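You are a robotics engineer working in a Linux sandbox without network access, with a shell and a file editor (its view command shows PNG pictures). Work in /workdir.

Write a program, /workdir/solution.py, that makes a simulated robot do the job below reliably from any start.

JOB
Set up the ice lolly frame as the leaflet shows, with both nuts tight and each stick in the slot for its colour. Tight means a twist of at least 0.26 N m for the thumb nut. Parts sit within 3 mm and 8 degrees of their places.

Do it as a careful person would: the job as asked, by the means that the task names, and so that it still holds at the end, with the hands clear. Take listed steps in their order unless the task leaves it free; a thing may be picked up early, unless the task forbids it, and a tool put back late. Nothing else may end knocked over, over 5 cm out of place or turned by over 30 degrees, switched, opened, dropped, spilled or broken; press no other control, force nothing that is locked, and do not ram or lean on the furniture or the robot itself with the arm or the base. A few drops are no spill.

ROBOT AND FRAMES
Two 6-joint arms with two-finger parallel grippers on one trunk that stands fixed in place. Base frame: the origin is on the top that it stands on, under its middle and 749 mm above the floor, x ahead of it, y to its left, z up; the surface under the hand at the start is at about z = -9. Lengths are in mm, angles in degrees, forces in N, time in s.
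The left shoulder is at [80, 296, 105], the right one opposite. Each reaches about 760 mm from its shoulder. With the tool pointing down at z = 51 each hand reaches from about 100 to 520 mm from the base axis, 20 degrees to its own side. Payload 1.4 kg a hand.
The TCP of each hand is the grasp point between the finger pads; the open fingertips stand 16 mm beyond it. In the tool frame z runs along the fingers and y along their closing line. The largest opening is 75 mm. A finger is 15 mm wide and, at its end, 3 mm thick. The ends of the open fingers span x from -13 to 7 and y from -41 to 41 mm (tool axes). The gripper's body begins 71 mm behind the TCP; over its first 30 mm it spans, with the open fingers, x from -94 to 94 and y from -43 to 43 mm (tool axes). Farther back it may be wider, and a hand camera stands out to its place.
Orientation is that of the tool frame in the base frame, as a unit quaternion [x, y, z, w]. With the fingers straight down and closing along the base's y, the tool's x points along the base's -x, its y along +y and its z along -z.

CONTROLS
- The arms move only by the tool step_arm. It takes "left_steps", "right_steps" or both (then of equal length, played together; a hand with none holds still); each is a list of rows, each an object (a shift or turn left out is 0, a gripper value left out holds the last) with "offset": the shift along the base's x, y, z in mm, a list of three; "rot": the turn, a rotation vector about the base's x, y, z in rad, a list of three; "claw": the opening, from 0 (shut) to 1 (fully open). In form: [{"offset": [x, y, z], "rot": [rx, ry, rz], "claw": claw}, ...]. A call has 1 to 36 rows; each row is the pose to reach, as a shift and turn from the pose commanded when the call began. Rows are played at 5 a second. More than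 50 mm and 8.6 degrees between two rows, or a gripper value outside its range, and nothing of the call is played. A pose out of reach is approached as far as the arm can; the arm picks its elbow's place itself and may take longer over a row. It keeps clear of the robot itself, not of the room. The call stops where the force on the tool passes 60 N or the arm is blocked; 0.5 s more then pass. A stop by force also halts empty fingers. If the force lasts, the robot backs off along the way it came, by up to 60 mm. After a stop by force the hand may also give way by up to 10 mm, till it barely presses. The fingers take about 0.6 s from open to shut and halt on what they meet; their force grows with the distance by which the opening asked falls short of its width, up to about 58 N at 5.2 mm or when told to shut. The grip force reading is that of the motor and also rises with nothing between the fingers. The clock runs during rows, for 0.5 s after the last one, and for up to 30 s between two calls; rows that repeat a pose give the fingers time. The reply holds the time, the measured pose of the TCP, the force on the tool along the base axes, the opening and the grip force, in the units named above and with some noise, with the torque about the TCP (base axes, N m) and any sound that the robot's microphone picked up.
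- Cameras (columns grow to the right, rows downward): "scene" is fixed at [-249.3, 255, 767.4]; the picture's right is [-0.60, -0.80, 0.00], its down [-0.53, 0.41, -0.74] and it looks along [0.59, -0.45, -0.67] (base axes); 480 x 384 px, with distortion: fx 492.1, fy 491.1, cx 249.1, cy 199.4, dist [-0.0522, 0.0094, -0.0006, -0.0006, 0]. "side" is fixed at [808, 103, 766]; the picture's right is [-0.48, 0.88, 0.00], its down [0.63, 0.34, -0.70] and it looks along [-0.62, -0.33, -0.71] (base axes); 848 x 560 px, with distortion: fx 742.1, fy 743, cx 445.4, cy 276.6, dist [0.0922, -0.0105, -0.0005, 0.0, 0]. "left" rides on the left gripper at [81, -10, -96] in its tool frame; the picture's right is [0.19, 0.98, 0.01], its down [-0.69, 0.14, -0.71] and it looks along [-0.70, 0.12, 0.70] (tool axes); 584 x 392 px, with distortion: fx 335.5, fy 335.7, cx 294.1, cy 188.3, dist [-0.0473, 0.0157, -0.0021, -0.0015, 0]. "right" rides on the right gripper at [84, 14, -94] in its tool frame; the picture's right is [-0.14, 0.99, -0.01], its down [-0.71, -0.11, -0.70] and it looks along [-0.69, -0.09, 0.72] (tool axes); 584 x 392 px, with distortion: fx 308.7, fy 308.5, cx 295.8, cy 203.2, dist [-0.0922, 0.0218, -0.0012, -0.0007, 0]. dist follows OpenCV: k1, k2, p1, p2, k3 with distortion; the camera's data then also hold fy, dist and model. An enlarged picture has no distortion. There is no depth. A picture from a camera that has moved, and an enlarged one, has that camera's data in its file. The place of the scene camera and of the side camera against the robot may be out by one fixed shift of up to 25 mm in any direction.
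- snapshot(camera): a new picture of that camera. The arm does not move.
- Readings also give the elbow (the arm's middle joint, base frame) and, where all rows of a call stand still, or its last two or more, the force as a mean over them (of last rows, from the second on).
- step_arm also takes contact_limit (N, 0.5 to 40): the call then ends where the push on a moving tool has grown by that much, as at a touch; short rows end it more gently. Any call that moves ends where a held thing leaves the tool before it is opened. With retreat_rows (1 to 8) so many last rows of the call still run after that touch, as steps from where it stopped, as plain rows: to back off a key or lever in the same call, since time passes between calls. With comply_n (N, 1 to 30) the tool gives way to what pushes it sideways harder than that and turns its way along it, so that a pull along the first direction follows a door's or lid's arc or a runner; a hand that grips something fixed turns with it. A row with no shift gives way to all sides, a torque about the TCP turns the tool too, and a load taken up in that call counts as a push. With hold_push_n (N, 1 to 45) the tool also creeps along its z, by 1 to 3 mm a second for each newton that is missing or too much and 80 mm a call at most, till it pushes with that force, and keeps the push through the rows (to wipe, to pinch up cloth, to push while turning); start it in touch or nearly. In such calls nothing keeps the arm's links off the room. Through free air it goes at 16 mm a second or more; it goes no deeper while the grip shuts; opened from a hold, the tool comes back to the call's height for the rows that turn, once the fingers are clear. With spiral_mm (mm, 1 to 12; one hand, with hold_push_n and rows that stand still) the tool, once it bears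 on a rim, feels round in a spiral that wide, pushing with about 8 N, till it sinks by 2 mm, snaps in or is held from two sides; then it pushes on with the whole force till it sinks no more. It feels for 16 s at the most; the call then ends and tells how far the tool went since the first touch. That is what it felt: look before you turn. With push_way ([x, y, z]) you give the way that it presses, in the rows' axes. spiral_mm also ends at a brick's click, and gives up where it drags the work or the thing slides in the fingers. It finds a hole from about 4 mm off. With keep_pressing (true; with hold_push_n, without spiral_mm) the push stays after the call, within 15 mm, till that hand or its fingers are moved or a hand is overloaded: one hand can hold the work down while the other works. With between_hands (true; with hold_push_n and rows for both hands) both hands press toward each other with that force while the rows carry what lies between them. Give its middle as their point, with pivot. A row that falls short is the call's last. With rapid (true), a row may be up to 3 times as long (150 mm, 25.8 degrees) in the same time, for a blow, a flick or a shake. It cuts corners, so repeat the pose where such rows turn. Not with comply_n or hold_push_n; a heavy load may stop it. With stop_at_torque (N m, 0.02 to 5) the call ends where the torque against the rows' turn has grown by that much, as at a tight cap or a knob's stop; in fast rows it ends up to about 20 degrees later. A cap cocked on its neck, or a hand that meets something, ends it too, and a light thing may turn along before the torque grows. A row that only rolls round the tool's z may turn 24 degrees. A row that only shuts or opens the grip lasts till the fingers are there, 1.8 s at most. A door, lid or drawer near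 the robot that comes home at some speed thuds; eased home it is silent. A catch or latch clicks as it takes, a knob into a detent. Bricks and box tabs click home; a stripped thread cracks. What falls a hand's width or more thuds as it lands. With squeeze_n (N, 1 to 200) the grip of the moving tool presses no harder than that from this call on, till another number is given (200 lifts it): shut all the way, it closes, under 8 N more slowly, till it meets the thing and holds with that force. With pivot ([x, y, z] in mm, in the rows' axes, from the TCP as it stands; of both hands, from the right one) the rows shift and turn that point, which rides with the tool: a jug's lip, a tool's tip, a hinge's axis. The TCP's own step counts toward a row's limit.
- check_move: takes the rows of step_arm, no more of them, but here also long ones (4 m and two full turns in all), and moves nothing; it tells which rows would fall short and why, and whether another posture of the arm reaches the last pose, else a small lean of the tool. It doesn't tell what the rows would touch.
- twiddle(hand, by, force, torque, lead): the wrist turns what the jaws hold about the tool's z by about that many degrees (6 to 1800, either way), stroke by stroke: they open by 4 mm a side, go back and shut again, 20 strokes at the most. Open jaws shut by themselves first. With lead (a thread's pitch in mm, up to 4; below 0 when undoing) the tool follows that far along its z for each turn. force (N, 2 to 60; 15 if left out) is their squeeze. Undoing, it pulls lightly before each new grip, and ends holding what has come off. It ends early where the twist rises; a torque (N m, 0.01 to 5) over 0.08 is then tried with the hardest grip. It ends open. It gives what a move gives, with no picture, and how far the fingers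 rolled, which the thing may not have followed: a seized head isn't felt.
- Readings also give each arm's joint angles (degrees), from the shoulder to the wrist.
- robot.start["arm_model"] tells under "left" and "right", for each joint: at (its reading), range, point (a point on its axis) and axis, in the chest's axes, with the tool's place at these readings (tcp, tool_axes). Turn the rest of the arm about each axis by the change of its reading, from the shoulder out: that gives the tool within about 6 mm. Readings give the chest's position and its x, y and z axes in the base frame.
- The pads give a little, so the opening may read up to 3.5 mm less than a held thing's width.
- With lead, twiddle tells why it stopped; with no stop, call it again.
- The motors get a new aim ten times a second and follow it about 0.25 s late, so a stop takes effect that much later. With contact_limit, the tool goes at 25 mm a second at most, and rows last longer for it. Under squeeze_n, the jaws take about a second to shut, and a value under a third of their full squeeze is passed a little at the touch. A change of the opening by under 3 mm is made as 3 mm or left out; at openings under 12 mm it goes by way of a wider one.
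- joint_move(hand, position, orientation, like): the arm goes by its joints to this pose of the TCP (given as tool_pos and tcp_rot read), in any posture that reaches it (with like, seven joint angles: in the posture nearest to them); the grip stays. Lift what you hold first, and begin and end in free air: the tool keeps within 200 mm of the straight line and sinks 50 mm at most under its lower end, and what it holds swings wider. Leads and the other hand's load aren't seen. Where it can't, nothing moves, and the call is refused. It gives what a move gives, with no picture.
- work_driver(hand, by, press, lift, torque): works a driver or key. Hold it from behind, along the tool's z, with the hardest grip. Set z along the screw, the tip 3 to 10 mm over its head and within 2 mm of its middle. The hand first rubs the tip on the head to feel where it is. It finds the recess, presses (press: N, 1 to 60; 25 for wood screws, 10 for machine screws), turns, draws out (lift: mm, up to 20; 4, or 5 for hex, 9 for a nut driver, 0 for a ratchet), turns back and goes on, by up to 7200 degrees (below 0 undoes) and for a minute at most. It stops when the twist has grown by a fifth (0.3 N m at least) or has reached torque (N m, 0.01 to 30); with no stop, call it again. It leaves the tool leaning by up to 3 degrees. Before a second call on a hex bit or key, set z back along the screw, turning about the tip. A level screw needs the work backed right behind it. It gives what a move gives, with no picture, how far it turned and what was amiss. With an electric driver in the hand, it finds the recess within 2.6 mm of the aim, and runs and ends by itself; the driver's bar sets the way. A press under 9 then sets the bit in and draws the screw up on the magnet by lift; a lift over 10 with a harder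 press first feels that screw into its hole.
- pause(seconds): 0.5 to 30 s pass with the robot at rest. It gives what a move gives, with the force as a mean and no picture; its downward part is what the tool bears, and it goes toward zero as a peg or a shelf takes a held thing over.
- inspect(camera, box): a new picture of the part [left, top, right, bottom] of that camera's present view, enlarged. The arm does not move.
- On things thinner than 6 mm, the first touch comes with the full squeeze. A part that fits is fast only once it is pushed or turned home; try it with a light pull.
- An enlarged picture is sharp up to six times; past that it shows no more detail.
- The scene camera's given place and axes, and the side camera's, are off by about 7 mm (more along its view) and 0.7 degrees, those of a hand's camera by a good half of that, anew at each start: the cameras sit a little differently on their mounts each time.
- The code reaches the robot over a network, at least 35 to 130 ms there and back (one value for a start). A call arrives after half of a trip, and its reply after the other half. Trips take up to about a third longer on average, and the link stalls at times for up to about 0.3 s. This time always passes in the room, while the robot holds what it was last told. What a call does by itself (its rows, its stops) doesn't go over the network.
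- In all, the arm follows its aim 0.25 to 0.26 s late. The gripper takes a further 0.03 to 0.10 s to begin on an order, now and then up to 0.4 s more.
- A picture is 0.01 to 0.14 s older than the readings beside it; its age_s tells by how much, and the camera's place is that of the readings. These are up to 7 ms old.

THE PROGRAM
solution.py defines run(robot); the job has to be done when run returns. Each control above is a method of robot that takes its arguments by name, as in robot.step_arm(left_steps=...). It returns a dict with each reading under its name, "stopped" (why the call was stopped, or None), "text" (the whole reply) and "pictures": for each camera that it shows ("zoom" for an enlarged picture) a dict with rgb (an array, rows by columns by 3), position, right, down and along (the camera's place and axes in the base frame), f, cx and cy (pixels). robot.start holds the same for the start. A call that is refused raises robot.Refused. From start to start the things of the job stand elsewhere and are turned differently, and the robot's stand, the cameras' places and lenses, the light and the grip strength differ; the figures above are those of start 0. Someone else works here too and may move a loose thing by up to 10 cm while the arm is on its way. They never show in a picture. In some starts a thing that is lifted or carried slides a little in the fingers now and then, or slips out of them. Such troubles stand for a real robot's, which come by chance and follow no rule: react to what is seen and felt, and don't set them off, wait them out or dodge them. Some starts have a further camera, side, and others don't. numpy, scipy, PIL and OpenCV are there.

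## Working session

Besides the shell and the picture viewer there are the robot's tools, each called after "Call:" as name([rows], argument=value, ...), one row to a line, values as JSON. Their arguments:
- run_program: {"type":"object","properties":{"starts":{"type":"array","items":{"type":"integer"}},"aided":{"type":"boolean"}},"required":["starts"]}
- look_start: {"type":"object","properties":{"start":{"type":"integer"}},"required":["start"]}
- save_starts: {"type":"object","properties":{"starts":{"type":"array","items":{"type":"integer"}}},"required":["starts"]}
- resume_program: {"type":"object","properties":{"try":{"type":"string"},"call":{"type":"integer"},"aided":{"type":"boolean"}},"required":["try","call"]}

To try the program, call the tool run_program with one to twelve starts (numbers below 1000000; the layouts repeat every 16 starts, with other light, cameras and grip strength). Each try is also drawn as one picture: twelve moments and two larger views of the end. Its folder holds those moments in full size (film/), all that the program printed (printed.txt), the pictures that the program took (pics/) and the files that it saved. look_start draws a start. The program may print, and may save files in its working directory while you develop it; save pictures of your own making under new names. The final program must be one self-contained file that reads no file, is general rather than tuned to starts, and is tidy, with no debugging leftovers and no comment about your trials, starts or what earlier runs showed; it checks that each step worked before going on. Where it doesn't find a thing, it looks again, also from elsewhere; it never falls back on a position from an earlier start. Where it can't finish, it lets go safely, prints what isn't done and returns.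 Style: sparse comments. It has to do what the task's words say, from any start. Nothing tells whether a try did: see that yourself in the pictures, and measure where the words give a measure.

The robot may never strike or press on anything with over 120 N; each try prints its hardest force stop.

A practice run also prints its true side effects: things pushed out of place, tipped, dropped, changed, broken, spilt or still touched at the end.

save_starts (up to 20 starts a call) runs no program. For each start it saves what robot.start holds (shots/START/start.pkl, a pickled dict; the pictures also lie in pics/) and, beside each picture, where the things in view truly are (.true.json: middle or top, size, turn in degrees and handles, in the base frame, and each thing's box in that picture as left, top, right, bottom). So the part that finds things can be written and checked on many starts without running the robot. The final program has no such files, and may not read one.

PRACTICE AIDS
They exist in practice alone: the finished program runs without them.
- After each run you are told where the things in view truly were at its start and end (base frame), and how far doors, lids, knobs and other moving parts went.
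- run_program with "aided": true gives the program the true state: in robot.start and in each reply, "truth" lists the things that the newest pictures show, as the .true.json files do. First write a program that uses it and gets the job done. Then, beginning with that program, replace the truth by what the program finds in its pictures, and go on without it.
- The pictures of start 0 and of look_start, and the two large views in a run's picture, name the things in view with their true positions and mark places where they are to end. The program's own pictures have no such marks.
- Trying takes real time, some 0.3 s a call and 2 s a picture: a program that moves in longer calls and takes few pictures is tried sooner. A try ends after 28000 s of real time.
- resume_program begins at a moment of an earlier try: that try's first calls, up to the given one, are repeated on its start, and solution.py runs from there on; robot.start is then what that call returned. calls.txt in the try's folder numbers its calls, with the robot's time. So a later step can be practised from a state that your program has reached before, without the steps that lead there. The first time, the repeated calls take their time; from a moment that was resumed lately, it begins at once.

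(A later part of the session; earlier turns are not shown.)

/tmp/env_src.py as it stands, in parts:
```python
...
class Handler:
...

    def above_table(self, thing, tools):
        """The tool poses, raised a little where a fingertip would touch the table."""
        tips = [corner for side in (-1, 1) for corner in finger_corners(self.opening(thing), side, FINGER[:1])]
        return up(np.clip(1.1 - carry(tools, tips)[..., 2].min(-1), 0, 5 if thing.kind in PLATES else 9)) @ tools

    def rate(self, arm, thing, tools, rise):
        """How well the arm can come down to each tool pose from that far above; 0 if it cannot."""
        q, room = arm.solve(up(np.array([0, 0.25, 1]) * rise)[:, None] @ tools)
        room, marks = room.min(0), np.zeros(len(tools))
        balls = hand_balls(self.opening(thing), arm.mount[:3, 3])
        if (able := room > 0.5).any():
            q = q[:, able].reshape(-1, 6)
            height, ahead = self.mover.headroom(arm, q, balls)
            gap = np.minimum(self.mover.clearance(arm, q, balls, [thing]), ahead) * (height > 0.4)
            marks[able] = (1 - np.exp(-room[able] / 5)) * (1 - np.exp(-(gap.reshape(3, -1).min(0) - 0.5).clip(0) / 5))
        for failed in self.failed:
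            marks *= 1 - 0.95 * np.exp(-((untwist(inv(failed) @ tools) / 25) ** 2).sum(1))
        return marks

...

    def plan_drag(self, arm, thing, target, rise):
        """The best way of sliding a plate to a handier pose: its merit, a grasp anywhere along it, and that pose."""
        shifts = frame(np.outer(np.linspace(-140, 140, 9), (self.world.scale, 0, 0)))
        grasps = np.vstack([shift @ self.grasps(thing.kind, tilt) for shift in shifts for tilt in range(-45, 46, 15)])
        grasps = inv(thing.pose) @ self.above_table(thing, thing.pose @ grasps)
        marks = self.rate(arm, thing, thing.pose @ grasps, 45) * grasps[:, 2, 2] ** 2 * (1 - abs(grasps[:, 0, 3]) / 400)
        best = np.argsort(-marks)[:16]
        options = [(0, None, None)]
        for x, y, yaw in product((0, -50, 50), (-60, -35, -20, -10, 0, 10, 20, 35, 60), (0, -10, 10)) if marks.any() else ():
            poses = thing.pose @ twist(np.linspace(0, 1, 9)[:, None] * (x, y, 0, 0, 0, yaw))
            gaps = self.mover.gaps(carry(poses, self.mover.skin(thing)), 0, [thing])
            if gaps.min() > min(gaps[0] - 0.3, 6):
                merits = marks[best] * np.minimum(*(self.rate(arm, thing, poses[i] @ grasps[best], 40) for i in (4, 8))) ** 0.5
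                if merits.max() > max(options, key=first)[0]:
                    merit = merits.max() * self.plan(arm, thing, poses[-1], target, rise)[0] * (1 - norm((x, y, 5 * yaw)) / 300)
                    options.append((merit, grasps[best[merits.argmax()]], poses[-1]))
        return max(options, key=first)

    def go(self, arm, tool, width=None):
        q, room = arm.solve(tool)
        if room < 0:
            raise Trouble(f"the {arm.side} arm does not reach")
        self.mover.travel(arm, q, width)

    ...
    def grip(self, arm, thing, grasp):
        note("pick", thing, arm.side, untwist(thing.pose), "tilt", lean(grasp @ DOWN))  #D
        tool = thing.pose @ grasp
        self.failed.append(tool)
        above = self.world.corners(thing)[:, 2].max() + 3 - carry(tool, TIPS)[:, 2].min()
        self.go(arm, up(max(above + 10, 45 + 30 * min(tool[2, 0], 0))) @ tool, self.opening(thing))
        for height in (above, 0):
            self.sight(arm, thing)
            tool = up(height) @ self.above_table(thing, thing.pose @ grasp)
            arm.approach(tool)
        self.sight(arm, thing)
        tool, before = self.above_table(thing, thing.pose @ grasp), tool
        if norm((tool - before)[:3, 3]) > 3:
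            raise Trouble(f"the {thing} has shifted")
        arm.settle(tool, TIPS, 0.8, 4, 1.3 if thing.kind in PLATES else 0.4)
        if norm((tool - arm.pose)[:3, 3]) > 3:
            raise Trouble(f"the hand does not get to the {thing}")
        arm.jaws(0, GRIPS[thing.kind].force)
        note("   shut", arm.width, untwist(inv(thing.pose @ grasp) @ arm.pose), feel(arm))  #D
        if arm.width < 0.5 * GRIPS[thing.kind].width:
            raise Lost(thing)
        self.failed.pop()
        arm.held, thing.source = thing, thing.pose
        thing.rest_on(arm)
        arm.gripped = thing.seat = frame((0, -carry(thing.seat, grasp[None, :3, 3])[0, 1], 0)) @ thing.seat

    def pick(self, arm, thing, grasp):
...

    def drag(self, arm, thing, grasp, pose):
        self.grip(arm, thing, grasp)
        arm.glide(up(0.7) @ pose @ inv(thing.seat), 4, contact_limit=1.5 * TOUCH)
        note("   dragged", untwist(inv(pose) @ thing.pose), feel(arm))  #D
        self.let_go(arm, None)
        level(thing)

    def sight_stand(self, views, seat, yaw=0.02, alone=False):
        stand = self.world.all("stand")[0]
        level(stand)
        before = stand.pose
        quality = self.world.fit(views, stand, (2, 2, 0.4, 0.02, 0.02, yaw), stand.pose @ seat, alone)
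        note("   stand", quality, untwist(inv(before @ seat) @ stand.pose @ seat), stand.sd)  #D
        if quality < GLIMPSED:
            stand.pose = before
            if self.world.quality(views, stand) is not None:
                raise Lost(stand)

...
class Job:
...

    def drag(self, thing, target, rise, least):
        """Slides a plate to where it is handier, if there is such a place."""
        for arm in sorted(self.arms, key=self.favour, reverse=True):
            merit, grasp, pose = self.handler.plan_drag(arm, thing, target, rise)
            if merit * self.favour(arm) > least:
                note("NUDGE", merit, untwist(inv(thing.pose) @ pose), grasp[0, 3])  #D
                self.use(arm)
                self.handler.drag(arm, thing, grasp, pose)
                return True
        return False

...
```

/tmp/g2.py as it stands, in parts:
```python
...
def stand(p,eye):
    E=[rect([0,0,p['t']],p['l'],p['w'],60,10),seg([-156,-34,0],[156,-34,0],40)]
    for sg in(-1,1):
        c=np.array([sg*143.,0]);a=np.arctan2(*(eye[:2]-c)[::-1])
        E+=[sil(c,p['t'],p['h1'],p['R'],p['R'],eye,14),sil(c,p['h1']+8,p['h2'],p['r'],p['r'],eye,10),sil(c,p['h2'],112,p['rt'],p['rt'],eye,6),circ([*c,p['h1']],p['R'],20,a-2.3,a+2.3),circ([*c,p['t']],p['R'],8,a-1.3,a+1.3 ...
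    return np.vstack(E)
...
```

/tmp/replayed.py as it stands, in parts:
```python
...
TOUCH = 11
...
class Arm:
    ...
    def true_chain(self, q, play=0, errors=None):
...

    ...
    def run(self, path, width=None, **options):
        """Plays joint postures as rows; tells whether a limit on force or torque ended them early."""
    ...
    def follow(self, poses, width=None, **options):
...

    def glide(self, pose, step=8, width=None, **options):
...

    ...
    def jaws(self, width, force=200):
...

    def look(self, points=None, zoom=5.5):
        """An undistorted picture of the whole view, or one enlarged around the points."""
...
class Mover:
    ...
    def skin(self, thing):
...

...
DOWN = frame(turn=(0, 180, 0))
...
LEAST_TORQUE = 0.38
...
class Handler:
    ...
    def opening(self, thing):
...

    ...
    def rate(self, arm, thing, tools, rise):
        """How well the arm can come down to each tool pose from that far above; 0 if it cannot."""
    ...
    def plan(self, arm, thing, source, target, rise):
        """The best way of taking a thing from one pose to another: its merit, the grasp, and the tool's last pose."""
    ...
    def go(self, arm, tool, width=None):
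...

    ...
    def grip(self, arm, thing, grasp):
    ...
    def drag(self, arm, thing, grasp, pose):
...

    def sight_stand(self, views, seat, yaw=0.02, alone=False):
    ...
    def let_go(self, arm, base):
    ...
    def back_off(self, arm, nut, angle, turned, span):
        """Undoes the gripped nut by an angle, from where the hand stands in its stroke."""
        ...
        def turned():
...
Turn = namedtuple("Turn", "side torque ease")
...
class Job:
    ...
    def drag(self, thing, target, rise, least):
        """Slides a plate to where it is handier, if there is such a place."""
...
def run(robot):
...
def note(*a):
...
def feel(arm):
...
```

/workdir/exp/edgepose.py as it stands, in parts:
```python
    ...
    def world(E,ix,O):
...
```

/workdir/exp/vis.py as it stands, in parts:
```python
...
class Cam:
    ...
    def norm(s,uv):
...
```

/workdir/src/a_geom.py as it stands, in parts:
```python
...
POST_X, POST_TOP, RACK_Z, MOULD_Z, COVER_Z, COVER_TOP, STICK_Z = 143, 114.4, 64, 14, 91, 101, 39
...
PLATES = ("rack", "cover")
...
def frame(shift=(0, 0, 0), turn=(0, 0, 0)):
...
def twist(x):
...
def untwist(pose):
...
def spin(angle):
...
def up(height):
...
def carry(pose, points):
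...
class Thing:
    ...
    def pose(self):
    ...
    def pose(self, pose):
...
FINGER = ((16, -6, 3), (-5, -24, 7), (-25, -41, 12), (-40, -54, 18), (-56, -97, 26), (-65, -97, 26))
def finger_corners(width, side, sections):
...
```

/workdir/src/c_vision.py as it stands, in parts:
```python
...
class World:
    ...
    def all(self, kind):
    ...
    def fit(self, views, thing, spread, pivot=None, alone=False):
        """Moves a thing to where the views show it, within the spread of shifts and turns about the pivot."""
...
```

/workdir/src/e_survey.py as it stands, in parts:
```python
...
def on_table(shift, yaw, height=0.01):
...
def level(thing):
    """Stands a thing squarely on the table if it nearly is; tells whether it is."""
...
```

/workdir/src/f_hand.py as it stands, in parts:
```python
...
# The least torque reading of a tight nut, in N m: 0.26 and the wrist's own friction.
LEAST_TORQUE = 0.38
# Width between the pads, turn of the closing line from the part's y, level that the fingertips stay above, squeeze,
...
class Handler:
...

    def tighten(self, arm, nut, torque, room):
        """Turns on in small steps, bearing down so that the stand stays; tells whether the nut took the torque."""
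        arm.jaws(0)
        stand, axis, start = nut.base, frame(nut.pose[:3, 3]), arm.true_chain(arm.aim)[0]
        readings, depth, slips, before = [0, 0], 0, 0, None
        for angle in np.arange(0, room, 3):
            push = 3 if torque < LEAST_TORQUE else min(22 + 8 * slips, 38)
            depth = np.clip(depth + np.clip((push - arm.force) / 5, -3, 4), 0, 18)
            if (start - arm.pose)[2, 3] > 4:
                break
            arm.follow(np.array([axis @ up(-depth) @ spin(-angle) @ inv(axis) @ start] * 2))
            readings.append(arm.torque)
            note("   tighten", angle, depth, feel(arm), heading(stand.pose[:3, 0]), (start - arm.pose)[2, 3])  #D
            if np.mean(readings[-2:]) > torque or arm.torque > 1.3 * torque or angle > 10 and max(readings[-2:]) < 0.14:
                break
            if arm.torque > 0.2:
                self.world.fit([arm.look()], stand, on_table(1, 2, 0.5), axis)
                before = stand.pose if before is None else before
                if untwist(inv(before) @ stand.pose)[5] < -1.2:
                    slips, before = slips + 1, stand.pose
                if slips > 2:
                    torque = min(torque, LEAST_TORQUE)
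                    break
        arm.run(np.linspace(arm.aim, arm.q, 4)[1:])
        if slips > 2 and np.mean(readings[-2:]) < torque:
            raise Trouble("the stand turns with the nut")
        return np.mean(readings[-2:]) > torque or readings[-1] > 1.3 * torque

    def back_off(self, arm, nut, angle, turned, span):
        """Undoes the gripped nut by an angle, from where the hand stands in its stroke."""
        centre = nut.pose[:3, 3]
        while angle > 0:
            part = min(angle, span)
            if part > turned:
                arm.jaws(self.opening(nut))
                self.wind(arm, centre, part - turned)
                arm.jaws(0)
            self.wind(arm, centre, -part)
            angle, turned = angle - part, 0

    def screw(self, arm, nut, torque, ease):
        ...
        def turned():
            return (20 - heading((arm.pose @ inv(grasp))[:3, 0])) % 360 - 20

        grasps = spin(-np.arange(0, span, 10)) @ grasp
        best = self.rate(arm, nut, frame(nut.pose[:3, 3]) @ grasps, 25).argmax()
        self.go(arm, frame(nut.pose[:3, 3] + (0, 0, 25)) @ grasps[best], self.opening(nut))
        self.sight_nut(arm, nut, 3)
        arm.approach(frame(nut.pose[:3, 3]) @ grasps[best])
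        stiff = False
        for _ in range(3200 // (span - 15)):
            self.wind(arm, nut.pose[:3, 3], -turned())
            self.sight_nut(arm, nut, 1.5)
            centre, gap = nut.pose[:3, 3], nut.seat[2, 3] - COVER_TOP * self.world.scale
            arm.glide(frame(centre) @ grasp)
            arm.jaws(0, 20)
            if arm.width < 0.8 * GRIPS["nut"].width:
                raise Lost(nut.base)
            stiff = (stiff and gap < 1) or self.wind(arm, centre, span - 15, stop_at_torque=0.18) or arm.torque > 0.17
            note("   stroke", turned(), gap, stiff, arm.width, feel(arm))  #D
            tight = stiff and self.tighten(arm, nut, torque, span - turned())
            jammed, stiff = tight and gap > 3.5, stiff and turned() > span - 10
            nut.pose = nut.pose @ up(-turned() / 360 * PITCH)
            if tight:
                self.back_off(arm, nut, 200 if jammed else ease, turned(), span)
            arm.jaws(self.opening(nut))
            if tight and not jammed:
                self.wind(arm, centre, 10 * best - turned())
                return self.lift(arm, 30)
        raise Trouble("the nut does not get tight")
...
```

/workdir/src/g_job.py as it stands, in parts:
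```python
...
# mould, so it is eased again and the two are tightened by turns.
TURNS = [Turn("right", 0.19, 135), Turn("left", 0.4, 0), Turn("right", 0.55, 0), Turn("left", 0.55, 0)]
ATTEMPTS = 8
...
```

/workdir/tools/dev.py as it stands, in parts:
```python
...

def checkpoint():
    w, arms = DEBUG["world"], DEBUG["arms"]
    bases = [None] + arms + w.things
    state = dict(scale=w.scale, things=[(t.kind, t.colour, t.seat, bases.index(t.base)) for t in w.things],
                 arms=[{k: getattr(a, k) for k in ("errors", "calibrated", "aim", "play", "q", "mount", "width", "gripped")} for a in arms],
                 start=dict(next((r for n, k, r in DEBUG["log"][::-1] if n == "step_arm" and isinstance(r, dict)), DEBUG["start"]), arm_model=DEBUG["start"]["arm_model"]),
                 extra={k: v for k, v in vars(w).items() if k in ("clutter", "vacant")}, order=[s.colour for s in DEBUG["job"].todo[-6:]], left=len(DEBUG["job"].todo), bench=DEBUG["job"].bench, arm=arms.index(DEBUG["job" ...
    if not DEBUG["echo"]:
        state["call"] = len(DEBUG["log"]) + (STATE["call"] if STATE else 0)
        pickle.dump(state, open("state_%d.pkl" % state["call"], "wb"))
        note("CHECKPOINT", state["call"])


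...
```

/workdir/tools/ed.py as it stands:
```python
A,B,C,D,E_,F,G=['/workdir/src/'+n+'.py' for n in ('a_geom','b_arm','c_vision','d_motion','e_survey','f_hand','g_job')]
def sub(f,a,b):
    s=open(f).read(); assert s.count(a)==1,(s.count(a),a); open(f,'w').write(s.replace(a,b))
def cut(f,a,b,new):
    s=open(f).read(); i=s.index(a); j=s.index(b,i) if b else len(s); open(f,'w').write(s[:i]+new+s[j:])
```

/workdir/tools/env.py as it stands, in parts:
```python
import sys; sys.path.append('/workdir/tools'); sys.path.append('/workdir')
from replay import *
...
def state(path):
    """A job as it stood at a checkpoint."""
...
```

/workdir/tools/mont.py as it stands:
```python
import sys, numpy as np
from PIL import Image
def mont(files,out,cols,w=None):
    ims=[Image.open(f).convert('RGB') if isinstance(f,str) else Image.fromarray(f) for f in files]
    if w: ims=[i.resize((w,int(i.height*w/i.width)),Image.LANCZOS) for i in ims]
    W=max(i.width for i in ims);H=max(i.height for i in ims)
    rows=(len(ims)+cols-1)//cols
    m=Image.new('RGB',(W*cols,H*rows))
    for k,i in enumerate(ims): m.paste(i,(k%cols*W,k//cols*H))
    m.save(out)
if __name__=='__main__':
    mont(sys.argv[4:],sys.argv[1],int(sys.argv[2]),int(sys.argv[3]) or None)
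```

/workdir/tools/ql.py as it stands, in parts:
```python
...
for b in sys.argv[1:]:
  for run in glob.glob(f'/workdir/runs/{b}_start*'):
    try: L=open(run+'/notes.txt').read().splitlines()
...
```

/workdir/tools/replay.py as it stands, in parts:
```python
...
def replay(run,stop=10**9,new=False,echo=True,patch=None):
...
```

View /tmp/b.png

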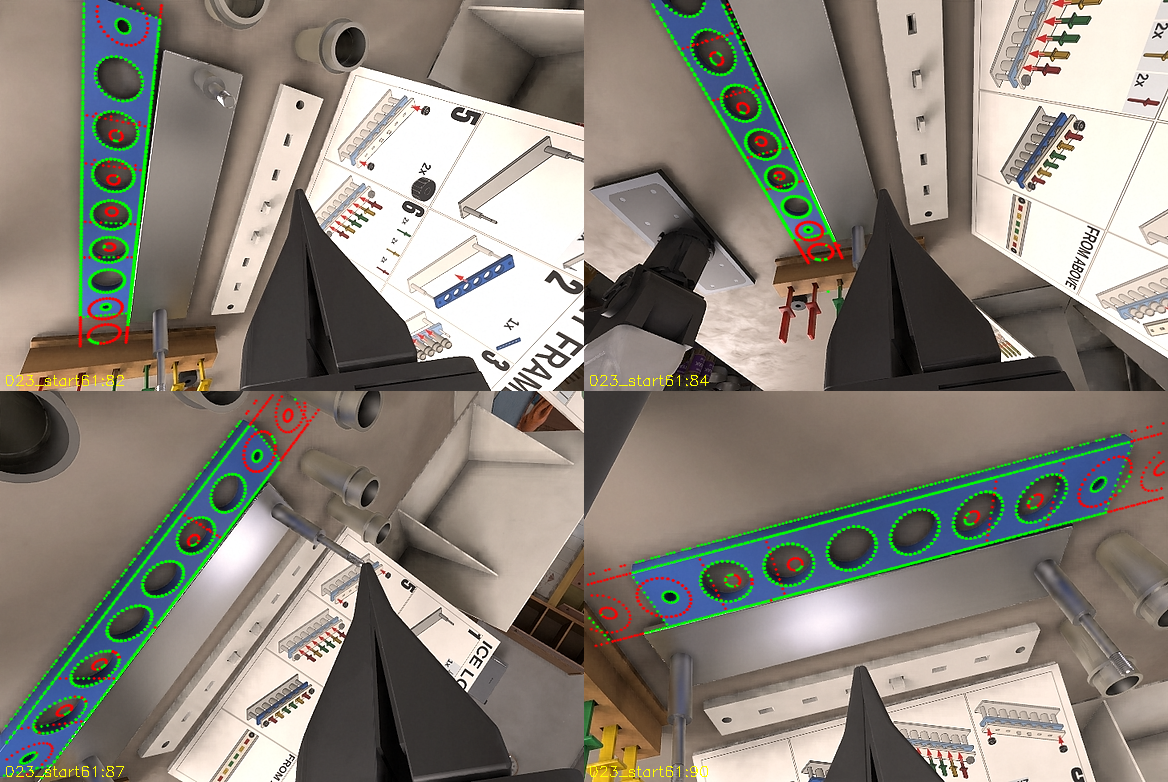

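```bash
cd /workdir && cat > /tmp/e.py <<'E'
import sys; sys.path.append('/workdir/tools')
from ed import *
cut(F,'    def above_table(self','    def rate(self','''    def tip_heights(self, thing, tools):
        tips = [finger_corners(self.opening(thing), side, FINGER[:1]) for side in (-1, 1)]
        return np.array([carry(tools, corners)[..., 2].min(-1) for corners in tips])

    def above_table(self, thing, tools):
        """The tool poses, raised a little where a fingertip would touch the table."""
        return up(np.clip(1.1 - self.tip_heights(thing, tools).min(0), 0, 5 if thing.kind in PLATES else 9)) @ tools

''')
cut(F,'    def plan_drag(self','    def go(self','''    def pinches(self, thing):
        """Grasps anywhere along a plate, also off-centre, canted or shallow, with how much of its edges each catches."""
        scale, upright = self.world.scale, np.vstack([self.grasps(thing.kind, tilt) for tilt in range(-45, 46, 15)])
        ways = [(0, 0, 0)] + [(side * y, z * scale, side * cant) for side in (-1, 1)
                              for y, z, cant in ((4, 0, 0), (4.7, 5.5, 0), (3, 8, 0), (4, 4.3, -7))]
        grasps = np.vstack([frame((x * scale, y, z), (cant, 0, 0)) @ upright for x in range(-140, 141, 35) for y, z, cant in ways])
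        grasps = inv(thing.pose) @ self.above_table(thing, thing.pose @ grasps)
        return grasps, np.clip(1.1 - self.tip_heights(thing, grasps).max(0) / (10 * scale), 0, 1)

    def plan_drag(self, arm, thing, target, rise):
        """The best way of sliding a plate to a handier pose: its merit, the grasp, and that pose."""
        grasps, catch = self.pinches(thing)
        marks = self.rate(arm, thing, thing.pose @ grasps, 45) * catch * grasps[:, 2, 2] ** 2 * (1 - abs(grasps[:, 0, 3]) / 400)
        best = np.argsort(-marks)[:40]
        options = [(0, None, None)]
        for x, y, yaw in product((0, -50, 50), (-60, -35, -20, -10, 0, 10, 20, 35, 60), (0, -10, 10)) if marks.any() else ():
            poses = thing.pose @ twist(np.linspace(0, 1, 9)[:, None] * (x, y, 0, 0, 0, yaw))
            gaps = self.mover.gaps(carry(poses, self.mover.skin(thing)), 0, [thing])
            if gaps.min() > min(gaps[0] - 0.3, 6):
                merits = (marks[best] * np.minimum(*(self.rate(arm, thing, poses[i] @ grasps[best], 40) for i in (4, 8)))) ** 0.3
                if merits.max() > max(options, key=first)[0]:
                    merit = merits.max() * self.plan(arm, thing, poses[-1], target, rise)[0] * (1 - norm((x, y, 5 * yaw)) / 300)
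                    options.append((merit, grasps[best[merits.argmax()]], poses[-1]))
        return max(options, key=first)

''')
sub(F,'''        arm.gripped = thing.seat = frame((0, -carry(thing.seat, grasp[None, :3, 3])[0, 1], 0)) @ thing.seat
''','''        centred = grasp[:3, 3] * (thing.kind in PLATES, 0, 1)
        arm.gripped = thing.seat = frame((0, -carry(thing.seat, [centred])[0, 1], 0)) @ thing.seat
''')
cut(F,'    def drag(self','    def sight_stand(self','''    def drag(self, arm, thing, grasp, pose):
        self.grip(arm, thing, up(-1.2) @ grasp)
        arm.glide(up(1.2) @ pose @ inv(thing.seat), 4, contact_limit=1.5 * TOUCH)
        note("   dragged", untwist(inv(pose) @ thing.pose), feel(arm))  #D
        self.let_go(arm, None)
        level(thing)

''')
E
python3 /tmp/e.py && cat > /tmp/t.py <<'E'
import sys; sys.path.append('/workdir/tools')
from env import *
def test(job,kind,z,pose,label):
    w,h,arm=job.world,job.handler,job.arm; t=w.all(kind)[0]; t.pose=pose; stand=w.all('stand')[0]; s=w.scale
    target,rise=stand.pose@up(z*s),(POST_TOP-z)*s+10; t0=time.time()
    m=h.plan(arm,t,t.pose,target,rise)[0]; d,g,p=h.plan_drag(arm,t,target,rise) if m<.12 else (0,None,None)
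    print(label,'direct %.2f drag %.2f'%(m,d),'' if g is None else (untwist(g@DOWN)[:3].round(1),g[:2,2].round(2),h.tip_heights(t,g).round(1),untwist(inv(t.pose)@p)[[0,1,5]].round()),'%.1fs'%(time.time()-t0),flush=True)
job=state('runs/023_start61/state_45.pkl'); st=job.world.all('stand')[0].pose; s=job.world.scale
for gap in (0,1,2,3,4,6,8,10,12): test(job,'rack',RACK_Z,st@frame((0,-58*s-gap,0)),f'rack gap {gap}')
job=state('runs/023_start62/state_223.pkl'); st=job.world.all('stand')[0].pose; s=job.world.scale; L=job.world.all('leaflet')[0].pose
print(s,untwist(inv(st)@L))
test(job,'cover',COVER_Z,frame((440.9,-178.2,0),(0,0,-88.1)),'62')
for gap in (0,2,4,6,9): test(job,'cover',COVER_Z,L@frame((0,-24*s-gap,0)),f'cover leaflet gap {gap}')
for side in (1,-1):
  for gap in (0,3,6,10,15,20,25): test(job,'cover',COVER_Z,st@frame((0,side*(58*s+gap),0)),f'cover stand {side} gap {gap}')
E
OMP_NUM_THREADS=1 python3 /tmp/t.py
```

```text
rack gap 0 direct 0.00 drag 0.22 (array([-0. , -6.1, 21.5]), array([-0.  ,  0.12]), array([9.5, 1.4]), array([ -0., -35.,  -0.])) 5.1s
rack gap 1 direct 0.00 drag 0.23 (array([-0. , -6.1, 21.5]), array([-0.  ,  0.12]), array([9.5, 1.4]), array([  0., -35.,  -0.])) 3.0s
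rack gap 2 direct 0.00 drag 0.23 (array([-0. , -3. , 25.5]), array([-0., -0.]), array([9.5, 9.5]), array([ -0., -35.,  -0.])) 2.8s
rack gap 3 direct 0.00 drag 0.23 (array([ 0. , -3. , 25.5]), array([-0., -0.]), array([9.5, 9.5]), array([ -0., -35.,  -0.])) 2.8s
rack gap 4 direct 0.00 drag 0.27 (array([-0. , -6.1, 21.5]), array([-0.  ,  0.12]), array([9.5, 1.4]), array([ -0., -35.,  -0.])) 2.9s
rack gap 6 direct 0.00 drag 0.32 (array([-0. , -4.7, 22.9]), array([-0., -0.]), array([6.9, 6.9]), array([ -0., -35.,  -0.])) 2.9s
rack gap 8 direct 0.00 drag 0.43 (array([-0. , -4.7, 22.9]), array([-0., -0.]), array([6.9, 6.9]), array([ -0., -35.,  -0.])) 2.8s
rack gap 10 direct 0.00 drag 0.57 (array([-0. , -4. , 17.1]), array([-0., -0.]), array([1.1, 1.1]), array([ -0., -35.,  -0.])) 3.0s
rack gap 12 direct 0.07 drag 0.66 (array([-0. , -4. , 17.1]), array([-0., -0.]), array([1.1, 1.1]), array([  0., -20.,  -0.])) 3.1s
1.0226084913532099 [  8.49 148.63   0.62  -0.     0.     2.09]
62 direct 0.00 drag 0.00  0.9s
cover leaflet gap 0 direct 0.00 drag 0.00  1.0s
cover leaflet gap 2 direct 0.00 drag 0.23 (array([-0. , -6.1, 21.4]), array([0.  , 0.12]), array([1.3, 9.3]), array([ -0., -20.,   0.])) 2.7s
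cover leaflet gap 4 direct 0.00 drag 0.34 (array([ 0. , -4.7, 22.7]), array([ 0., -0.]), array([6.7, 6.7]), array([  0., -20.,   0.])) 2.4s
cover leaflet gap 6 direct 0.00 drag 0.40 (array([ 0. , -4.7, 22.7]), array([ 0., -0.]), array([6.7, 6.7]), array([  0., -20.,   0.])) 2.2s
cover leaflet gap 9 direct 0.00 drag 0.47 (array([-0. , -4. , 17.1]), array([ 0., -0.]), array([1.1, 1.1]), array([  0., -20.,   0.])) 2.1s
cover stand 1 gap 0 direct 0.00 drag 0.00  1.6s
cover stand 1 gap 3 direct 0.00 drag 0.00  1.5s
cover stand 1 gap 6 direct 0.00 drag 0.14 (array([-0. ,  6.1, 21.7]), array([ 0.  , -0.12]), array([9.6, 1.7]), array([ 0., 35., -0.])) 2.5s
cover stand 1 gap 10 direct 0.00 drag 0.23 (array([-0. ,  6.1, 21.7]), array([ 0.  , -0.12]), array([9.6, 1.7]), array([-0., 20., -0.])) 2.6s
cover stand 1 gap 15 direct 0.00 drag 0.32 (array([-0. ,  4.7, 22.7]), array([ 0., -0.]), array([6.7, 6.7]), array([-0., 20., -0.])) 2.6s
cover stand 1 gap 20 direct 0.00 drag 0.37 (array([-0. ,  4. , 17.7]), array([ 0., -0.]), array([1.7, 1.7]), array([-0., 20., -0.])) 2.6s
cover stand 1 gap 25 direct 0.27 drag 0.00  0.1s
cover stand -1 gap 0 direct 0.00 drag 0.00  1.2s
cover stand -1 gap 3 direct 0.00 drag 0.00  1.2s
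cover stand -1 gap 6 direct 0.00 drag 0.16 (array([-0. , -6.1, 21.7]), array([-0.  ,  0.12]), array([9.6, 1.7]), array([  0., -35.,  -0.])) 3.5s
cover stand -1 gap 10 direct 0.00 drag 0.31 (array([-0. , -6.1, 21.7]), array([-0.  ,  0.12]), array([9.6, 1.7]), array([  0., -35.,  -0.])) 3.7s
cover stand -1 gap 15 direct 0.00 drag 0.35 (array([ 0. , -4.7, 22.7]), array([-0.,  0.]), array([6.7, 6.7]), array([  0., -35.,  -0.])) 4.1s
cover stand -1 gap 20 direct 0.00 drag 0.40 (array([-0. , -4. , 17.7]), array([-0.,  0.]), array([1.7, 1.7]), array([  0., -35.,  -0.])) 4.5s
cover stand -1 gap 25 direct 0.27 drag 0.00  0.1s
```

```bash
cd /workdir && cat > /tmp/e.py <<'E'
import sys; sys.path.append('/workdir/tools')
from ed import *
sub(F,'def rate(self, arm, thing, tools, rise):','def rate(self, arm, thing, tools, rise, margin=0.5):')
sub(F,'(gap.reshape(3, -1).min(0) - 0.5).clip(0)','(gap.reshape(3, -1).min(0) - margin).clip(0)')
sub(F,'((4, 0, 0), (4.7, 5.5, 0), (3, 8, 0), (4, 4.3, -7))','((4, 0, 0), (4.7, 5.5, 0), (4.7, 8, 0), (4, 4.3, -7))')
cut(F,'    def plan_drag(self','    def go(self','''    def plan_drag(self, arm, thing, target, rise, margin):
        """The best way of sliding a plate to a handier pose: its merit, the grasp, and that pose."""
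        grasps, catch = self.pinches(thing)
        marks = self.rate(arm, thing, thing.pose @ grasps, 45, margin)
        marks *= catch * grasps[:, 2, 2] ** 2 * (1 - abs(grasps[:, 0, 3]) / 400)
        best = np.argsort(-marks)[:40]
        options = [(0, None, None)]
        for x, y, yaw in product((0, -50, 50), (-60, -35, -20, -10, 0, 10, 20, 35, 60), (0, -10, 10)) if marks.any() else ():
            poses = thing.pose @ twist(np.linspace(0, 1, 9)[:, None] * (x, y, 0, 0, 0, yaw))
            gaps = self.mover.gaps(carry(poses, self.mover.skin(thing)), 0, [thing])
            if gaps.min() > min(gaps[0] - 0.3, 6):
                onward = np.minimum(*(self.rate(arm, thing, poses[i] @ grasps[best], 40, margin) for i in (4, 8)))
                merits = (marks[best] * onward) ** 0.3
                if merits.max() > max(options, key=first)[0]:
                    merit = merits.max() * self.plan(arm, thing, poses[-1], target, rise)[0] * (1 - norm((x, y, 5 * yaw)) / 300)
                    options.append((merit, grasps[best[merits.argmax()]], poses[-1]))
        return max(options, key=first)

''')
cut(G,'    def drag(self','            if merit * self.favour','''    def drag(self, thing, target, rise, least):
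        """Slides a plate to where it is handier, if there is such a place. If need be, a finger may brush what is beside it."""
        for margin, arm in product((0.5, -1.5, -5), sorted(self.arms, key=self.favour, reverse=True)):
            merit, grasp, pose = self.handler.plan_drag(arm, thing, target, rise, margin)
''')
E
python3 /tmp/e.py && cat > /tmp/t.py <<'E'
import sys; sys.path.append('/workdir/tools')
from env import *
def test(job,kind,z,pose,label):
    w,h,arm=job.world,job.handler,job.arm; t=w.all(kind)[0]; t.pose=pose; stand=w.all('stand')[0]; s=w.scale
    target,rise=stand.pose@up(z*s),(POST_TOP-z)*s+10; t0=time.time()
    m=h.plan(arm,t,t.pose,target,rise)[0]
    for mg in (.5,-1.5,-5):
        d,g,p=h.plan_drag(arm,t,target,rise,mg) if m<.12 else (0,None,None)
        if d: break
    print(label,mg,'direct %.2f drag %.2f'%(m,d),'' if g is None else (untwist(g@DOWN)[:3].round(1),g[:2,2].round(2),h.tip_heights(t,g).round(1),untwist(inv(t.pose)@p)[[0,1,5]].round()),'%.1fs'%(time.time()-t0),flush=True)
job=state('runs/023_start62/state_223.pkl'); st=job.world.all('stand')[0].pose; s=job.world.scale; L=job.world.all('leaflet')[0].pose
print(s,untwist(inv(L)@frame((440.9,-178.2,0),(0,0,-88.1))))
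test(job,'cover',COVER_Z,frame((440.9,-178.2,0),(0,0,-88.1)),'62')
for gap in (-1,0,1): test(job,'cover',COVER_Z,L@frame((0,-24*s-gap,0)),f'cover leaflet gap {gap}')
for side in (1,):
  for gap in (0,2,4): test(job,'cover',COVER_Z,st@frame((0,side*(58*s+gap),0)),f'cover stand {side} gap {gap}')
E
OMP_NUM_THREADS=1 python3 /tmp/t.py; python3 tools/show.py 023_start62:263,265,268,271 && cp /tmp/a.png /tmp/b.png
```

```text
1.0226084913532099 [-50.23 -22.99  -0.     0.    -0.    -0.03]
62 -1.5 direct 0.00 drag 0.16 (array([ 0. , -4.7, 25.3]), array([0., 0.]), array([9.3, 9.3]), array([  0., -20.,  -0.])) 4.6s
cover leaflet gap -1 -1.5 direct 0.00 drag 0.20 (array([ 0. , -4.7, 25.3]), array([ 0., -0.]), array([9.3, 9.3]), array([  0., -20.,   0.])) 4.0s
cover leaflet gap 0 -1.5 direct 0.00 drag 0.24 (array([ 0. , -4.7, 25.3]), array([ 0., -0.]), array([9.3, 9.3]), array([  0., -20.,   0.])) 4.0s
cover leaflet gap 1 0.5 direct 0.00 drag 0.19 (array([ 0. , -4.7, 25.3]), array([ 0., -0.]), array([9.3, 9.3]), array([  0., -20.,   0.])) 2.7s
cover stand 1 gap 0 -5 direct 0.00 drag 0.32 (array([-143.2,    4. ,   17.7]), array([-0.,  0.]), array([1.7, 1.7]), array([-0., 35., -0.])) 8.4s
cover stand 1 gap 2 -5 direct 0.00 drag 0.35 (array([-143.2,    4. ,   17.7]), array([-0.,  0.]), array([1.7, 1.7]), array([ 0., 35., -0.])) 5.8s
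cover stand 1 gap 4 -1.5 direct 0.00 drag 0.15 (array([-0. ,  6.1, 21.7]), array([ 0.  , -0.12]), array([9.6, 1.7]), array([-0., 35., -0.])) 4.2s
```

View /tmp/b.png

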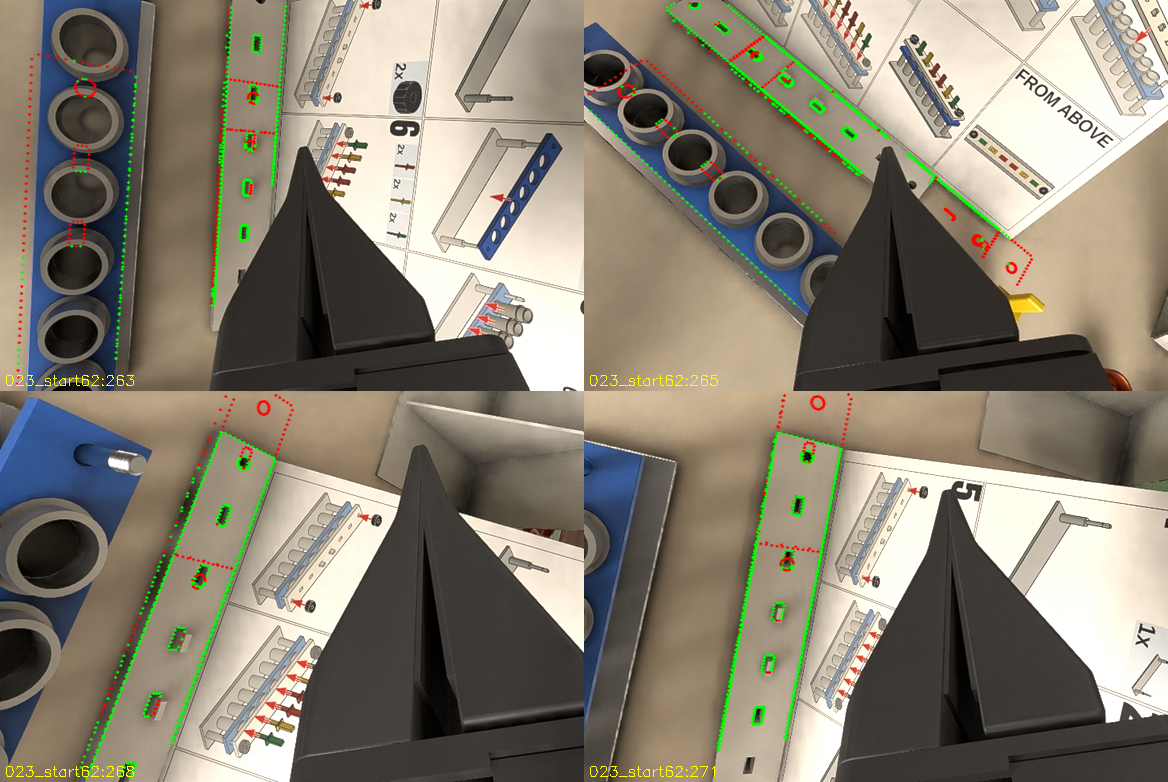

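```bash
cd /workdir && cat > /tmp/e.py <<'E'
import sys; sys.path.append('/workdir/tools')
from ed import *
sub(F,'''        marks = self.rate(arm, thing, thing.pose @ grasps, 45, margin)
''','''        marks = self.rate(arm, thing, thing.pose @ grasps, 45, margin) * (margin > 0 or catch < 0.3)
''')
sub(G,'product((0.5, -1.5, -5), sorted','product((0.5,) if least else (0.5, -1.5, -5), sorted')
cut(F,'    def tighten(self','    def back_off(self','''    def stand_yaw(self, arm, nut):
        """How far the stand is seen to be turned about a nut. The loaded arm bends, so its place is not taken over."""
        stand, before = nut.base, nut.base.pose
        self.world.fit([arm.look()], stand, on_table(2, 3, 2), frame(nut.pose[:3, 3]))
        seen, stand.pose = stand.pose, before
        return untwist(inv(before) @ seen)[5]

    def tighten(self, arm, nut, torque, push, room):
        """Turns on in small steps, bearing down so that the stand stays. Returns the torque reached and what gave way."""
        arm.jaws(0)
        stand, axis, start = nut.base, frame(nut.pose[:3, 3]), arm.true_chain(arm.aim)[0]
        readings, means, yaws, depth, gave = [0], [0], [], 0, None
        for angle in np.arange(-3 * (push // 10), room, 3).clip(0):
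            depth = np.clip(depth + np.clip((push - arm.force) / 4, -3, 4), 0, 18)
            arm.follow(np.array([axis @ up(-depth) @ spin(-angle) @ inv(axis) @ start] * 2))
            readings.append(arm.torque)
            means.append(max(np.mean(readings[-2:]), arm.torque / 1.25))
            if angle and torque > LEAST_TORQUE:
                yaws.append(self.stand_yaw(arm, nut))
            note("   tighten", angle, depth, feel(arm), yaws[-1] if yaws else 0., (start - arm.pose)[2, 3])  #D
            if yaws and yaws[-1] < yaws[0] - 1.5:
                stand.pose, gave = axis @ spin(yaws[-1] - yaws[0]) @ inv(axis) @ stand.pose, stand
            elif (start - arm.pose)[2, 3] > 2 + push / 8 or len(means) - np.argmax(means) > 12:
                gave = arm
            if gave or means[-1] > torque or angle > 10 and max(readings[-2:]) < 0.14:
                break
        arm.run(np.linspace(arm.aim, arm.q, 4)[1:])
        note("   reached", max(means), "stand" if gave is stand else gave and "pads")  #D
        return max(means), gave

''')
sub(F,'''        stiff = False
''','''        stiff, enough, push = False, min(torque, LEAST_TORQUE + 0.08), 20 if torque > LEAST_TORQUE else 3
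''')
sub(F,'''            tight = stiff and self.tighten(arm, nut, torque, span - turned())
''','''            reached, gave = self.tighten(arm, nut, torque, push, span - turned()) if stiff else (0, None)
            tight = reached > (enough if gave else torque)
            if gave:
                enough = max(enough - 0.02, min(torque, LEAST_TORQUE))
                push = np.clip(push + (9 if gave is nut.base else -8), 3, 38)
''')
sub(F,'LEAST_TORQUE = 0.38','LEAST_TORQUE = 0.36')
sub(G,'Turn("right", 0.55, 0), Turn("left", 0.55, 0)','Turn("right", 0.52, 0), Turn("left", 0.52, 0)')
E
python3 /tmp/e.py && cat build.py | head -60; cat exp/coverdrop.py
```

```text
import glob, sys, base64
def source(final=False, extra=(), state=None):
    s = "".join(open(f).read() for f in sorted(glob.glob("/workdir/src/*.py")))
    if final:
        return "".join(l for l in s.splitlines(True) if not l.rstrip().endswith("#D"))
    dev = open("/workdir/tools/dev.py").read()
    if state:
        dev = dev.replace("STATE = None  # STATE", "import base64\nSTATE = pickle.loads(base64.b64decode(%r))" % base64.b64encode(open(state, "rb").read()))
    return s + "".join(open(f).read() for f in extra) + dev
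if __name__ == "__main__":
    st = [a for a in sys.argv[1:] if a.endswith(".pkl")]
    open("/workdir/solution.py", "w").write(source("final" in sys.argv, [a for a in sys.argv[1:] if a.endswith(".py")], st[0] if st else None))


# ---- practice only: let the rack fall on purpose, to exercise the recovery
DROP = dict(left=None, count=0, rng=np.random.default_rng())
_arm_run, _pick, _do = Arm.run, Handler.pick, Job.do


def _pick2(self, arm, thing, grasp):
    DROP["left"] = None
    if DROP["count"] < 1 and thing.kind == "cover":
        DROP["left"] = DROP["rng"].uniform(0.25, 0.9) * (100 + norm((thing.pose - self.world.all("stand")[0].pose)[:2, 3]))
        DROP["count"] += 1
    return _pick(self, arm, thing, grasp)


def _run2(self, path, width=None, **options):
    path = np.atleast_2d(path)
    if self.held and DROP["left"] is not None and not options:
        way = np.cumsum(norm(np.diff(self.chain(np.vstack([self.aim, path]))[0][:, :3, 3], axis=0), axis=1))
        if way[-1] > DROP["left"]:
            k = int((way > DROP["left"]).argmax())
            path = np.vstack([path[:k + 2]] + [path[:k + 2][-1]] * 6)
            DROP["left"], thing = None, self.held
            note("DROP", thing, self.true_chain(path[k])[0][:3, 3])
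            _arm_run(self, path, np.array([0] * k + [self.width + 12] * (len(path) - k), float))
            self.robot.pause(seconds=2)
            self.release(None)
            r = self.robot.snapshot(camera="scene")
            note("   LIES", [(t["centre"], t["yaw"], t["tilt"], t["foot_top_z"]) for t in r.get("truth", []) if t["name"].endswith(str(thing))])
            raise Lost(thing)
        DROP["left"] -= way[-1]
    return _arm_run(self, path, width, **options)


def _do2(self, step):
    if True:
        _do(self, step)


Arm.run, Handler.pick, Job.do = _run2, _pick2, _do2
```

```bash
cd /workdir && grep -n "def checkpoint" -A32 tools/dev.py; cat > tools/mkstate.py <<'E'
"""mkstate.py RUN CALL: replays a run offline to that call and saves its state as runs/RUN/state_CALL.pkl"""
import sys,os; sys.path.append('/workdir/tools')
from replay import *
run,n='/workdir/runs/'+sys.argv[1],int(sys.argv[2]); os.makedirs('/tmp/mk',exist_ok=True); os.chdir('/tmp/mk')
G=replay(run,n,echo=False); G['DEBUG']['echo']=False; G['checkpoint'](); print(os.listdir('.'))
E
OMP_NUM_THREADS=1 python3 tools/mkstate.py 023_start62 271 2>&1 | tail -5
```

```text
40:def checkpoint():
41-    w, arms = DEBUG["world"], DEBUG["arms"]
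42-    bases = [None] + arms + w.things
43-    state = dict(scale=w.scale, things=[(t.kind, t.colour, t.seat, bases.index(t.base)) for t in w.things],
44-                 arms=[{k: getattr(a, k) for k in ("errors", "calibrated", "aim", "play", "q", "mount", "width", "gripped")} for a in arms],
45-                 start=dict(next((r for n, k, r in DEBUG["log"][::-1] if n == "step_arm" and isinstance(r, dict)), DEBUG["start"]), arm_model=DEBUG["start"]["arm_model"]),
46-                 extra={k: v for k, v in vars(w).items() if k in ("clutter", "vacant")}, order=[s.colour for s in DEBUG["job"].todo[-6:]], left=len(DEBUG["job"].todo), bench=DEBUG["job"].bench, arm=arms.index(DEBUG["job"].arm))
47-    if not DEBUG["echo"]:
48-        state["call"] = len(DEBUG["log"]) + (STATE["call"] if STATE else 0)
49-        pickle.dump(state, open("state_%d.pkl" % state["call"], "wb"))
50-        note("CHECKPOINT", state["call"])
51-
52-
53-STATE = None  # STATE
54-
55-
56-def restore():
57-    if STATE is None:
58-        return False
59-    w, arms = DEBUG["world"], DEBUG["arms"]
60-    w.scale = STATE["scale"]
61-    vars(w).update(STATE["extra"])
62-    job = DEBUG["job"]
63-    job.arm, job.bench = arms[STATE["arm"]], STATE.get("bench", frame((210, -185, 0), (0, 0, -80)))
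64-    job.todo = steps(([None] * 6 + STATE["order"])[-6:])[-STATE.get("left", 20 - STATE.get("done", sum(t[3] > 0 for t in STATE["things"]))):]
65-    w.things = [Thing(k, seat, c) for k, c, seat, _ in STATE["things"]]
66-    bases = [None] + arms + w.things
67-    for t, (*_, b) in zip(w.things, STATE["things"]):
68-        t.base = bases[b]
69-        if t.base in arms:
70-            t.base.held = t
71-    for a, d in zip(arms, STATE["arms"]):
72-        vars(a).update(d)
Stopped: the cover cannot be taken up where it lies. Not done: cover (1), nut (2), tightening of the nuts (1), stick (6).
end
['state_271.pkl']
```

```bash
cd /workdir && export OMP_NUM_THREADS=1; mv /tmp/mk/state_271.pkl runs/023_start62/; python3 tools/mkstate.py 023_start61 90 | tail -1; mv /tmp/mk/state_90.pkl runs/023_start61/; cat > exp/one.py <<'E'


# ---- practice only: stop after the first step
_do1 = Job.do
def _do_one(self, step):
    _do1(self, step)
    del self.todo[1:]
Job.do = _do_one
E
python3 build.py runs/023_start62/state_271.pkl exp/one.py
```

```text
['state_90.pkl']
```

Call:
resume_program(try="023_start62", call=271, aided=true)

```text
start 62: the program ran to its end; ended at 524 s after 50 calls; force stops 0; side effects: lolly guide was dropped, not set down; picture: runs/024_start62/film.png
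truly, at the start (base frame, mm): mould stand middle [315.0, -221.0, 55.0], turned -91.0 degrees; mould rack middle [221.0, -234.0, 1.0], turned -92.0 degrees; slotted cover middle [413.0, -195.0, 1.0], turned -89.0 degrees; lolly mould middle [81.0, -84.0, 36.0], turned -110.0 degrees; green stick middle [286.0, -443.0, 54.0], turned -91.0 degrees; lolly mould middle [163.0, -17.0, 36.0], turned -86.0 degrees; yellow stick middle [354.0, -444.0, 54.0], turned -91.0 degrees; lolly mould middle [225.0, -29.0, 36.0], turned -76.0 degrees; red stick middle [216.0, -442.0, 54.0], turned -91.0 degrees; lolly mould middle [279.0, 60.0, 36.0], turned -93.0 degrees; red stick middle [249.0, -442.0, 54.0], turned -91.0 degrees; lolly mould middle [287.0, -1.0, 36.0], turned -89.0 degrees; yellow stick middle [391.0, -445.0, 54.0], turned -91.0 degrees; lolly mould middle [389.0, 43.0, 36.0], turned -80.0 degrees; green stick middle [321.0, -444.0, 54.0], turned -91.0 degrees; thumb nut middle [121.0, -438.0, 4.0], turned -92.0 degrees
truly, at the end (base frame, mm): mould stand middle [315.0, -221.0, 55.0], turned -91.0 degrees; mould rack middle [314.0, -222.0, 67.0], turned -91.0 degrees; slotted cover middle [453.0, -183.0, 1.0], turned -89.0 degrees; lolly mould middle [313.0, -330.0, 50.0], turned -121.0 degrees; green stick middle [286.0, -443.0, 54.0], turned -91.0 degrees; lolly mould middle [313.0, -244.0, 50.0], turned -92.0 degrees; yellow stick middle [354.0, -444.0, 54.0], turned -91.0 degrees; lolly mould middle [313.0, -287.0, 50.0], turned -61.0 degrees; red stick middle [216.0, -442.0, 54.0], turned -91.0 degrees; lolly mould middle [315.0, -158.0, 50.0], turned -98.0 degrees; red stick middle [249.0, -442.0, 54.0], turned -91.0 degrees; lolly mould middle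 [314.0, -201.0, 50.0], turned -105.0 degrees; yellow stick middle [391.0, -445.0, 54.0], turned -91.0 degrees; lolly mould middle [315.0, -115.0, 50.0], turned -75.0 degrees; green stick middle [321.0, -444.0, 54.0], turned -91.0 degrees; thumb nut middle [121.0, -438.0, 4.0], turned -92.0 degrees
Stopped: the cover cannot be taken up where it lies. Not done: cover (1), nut (2), tightening of the nuts (1), stick (6).
```

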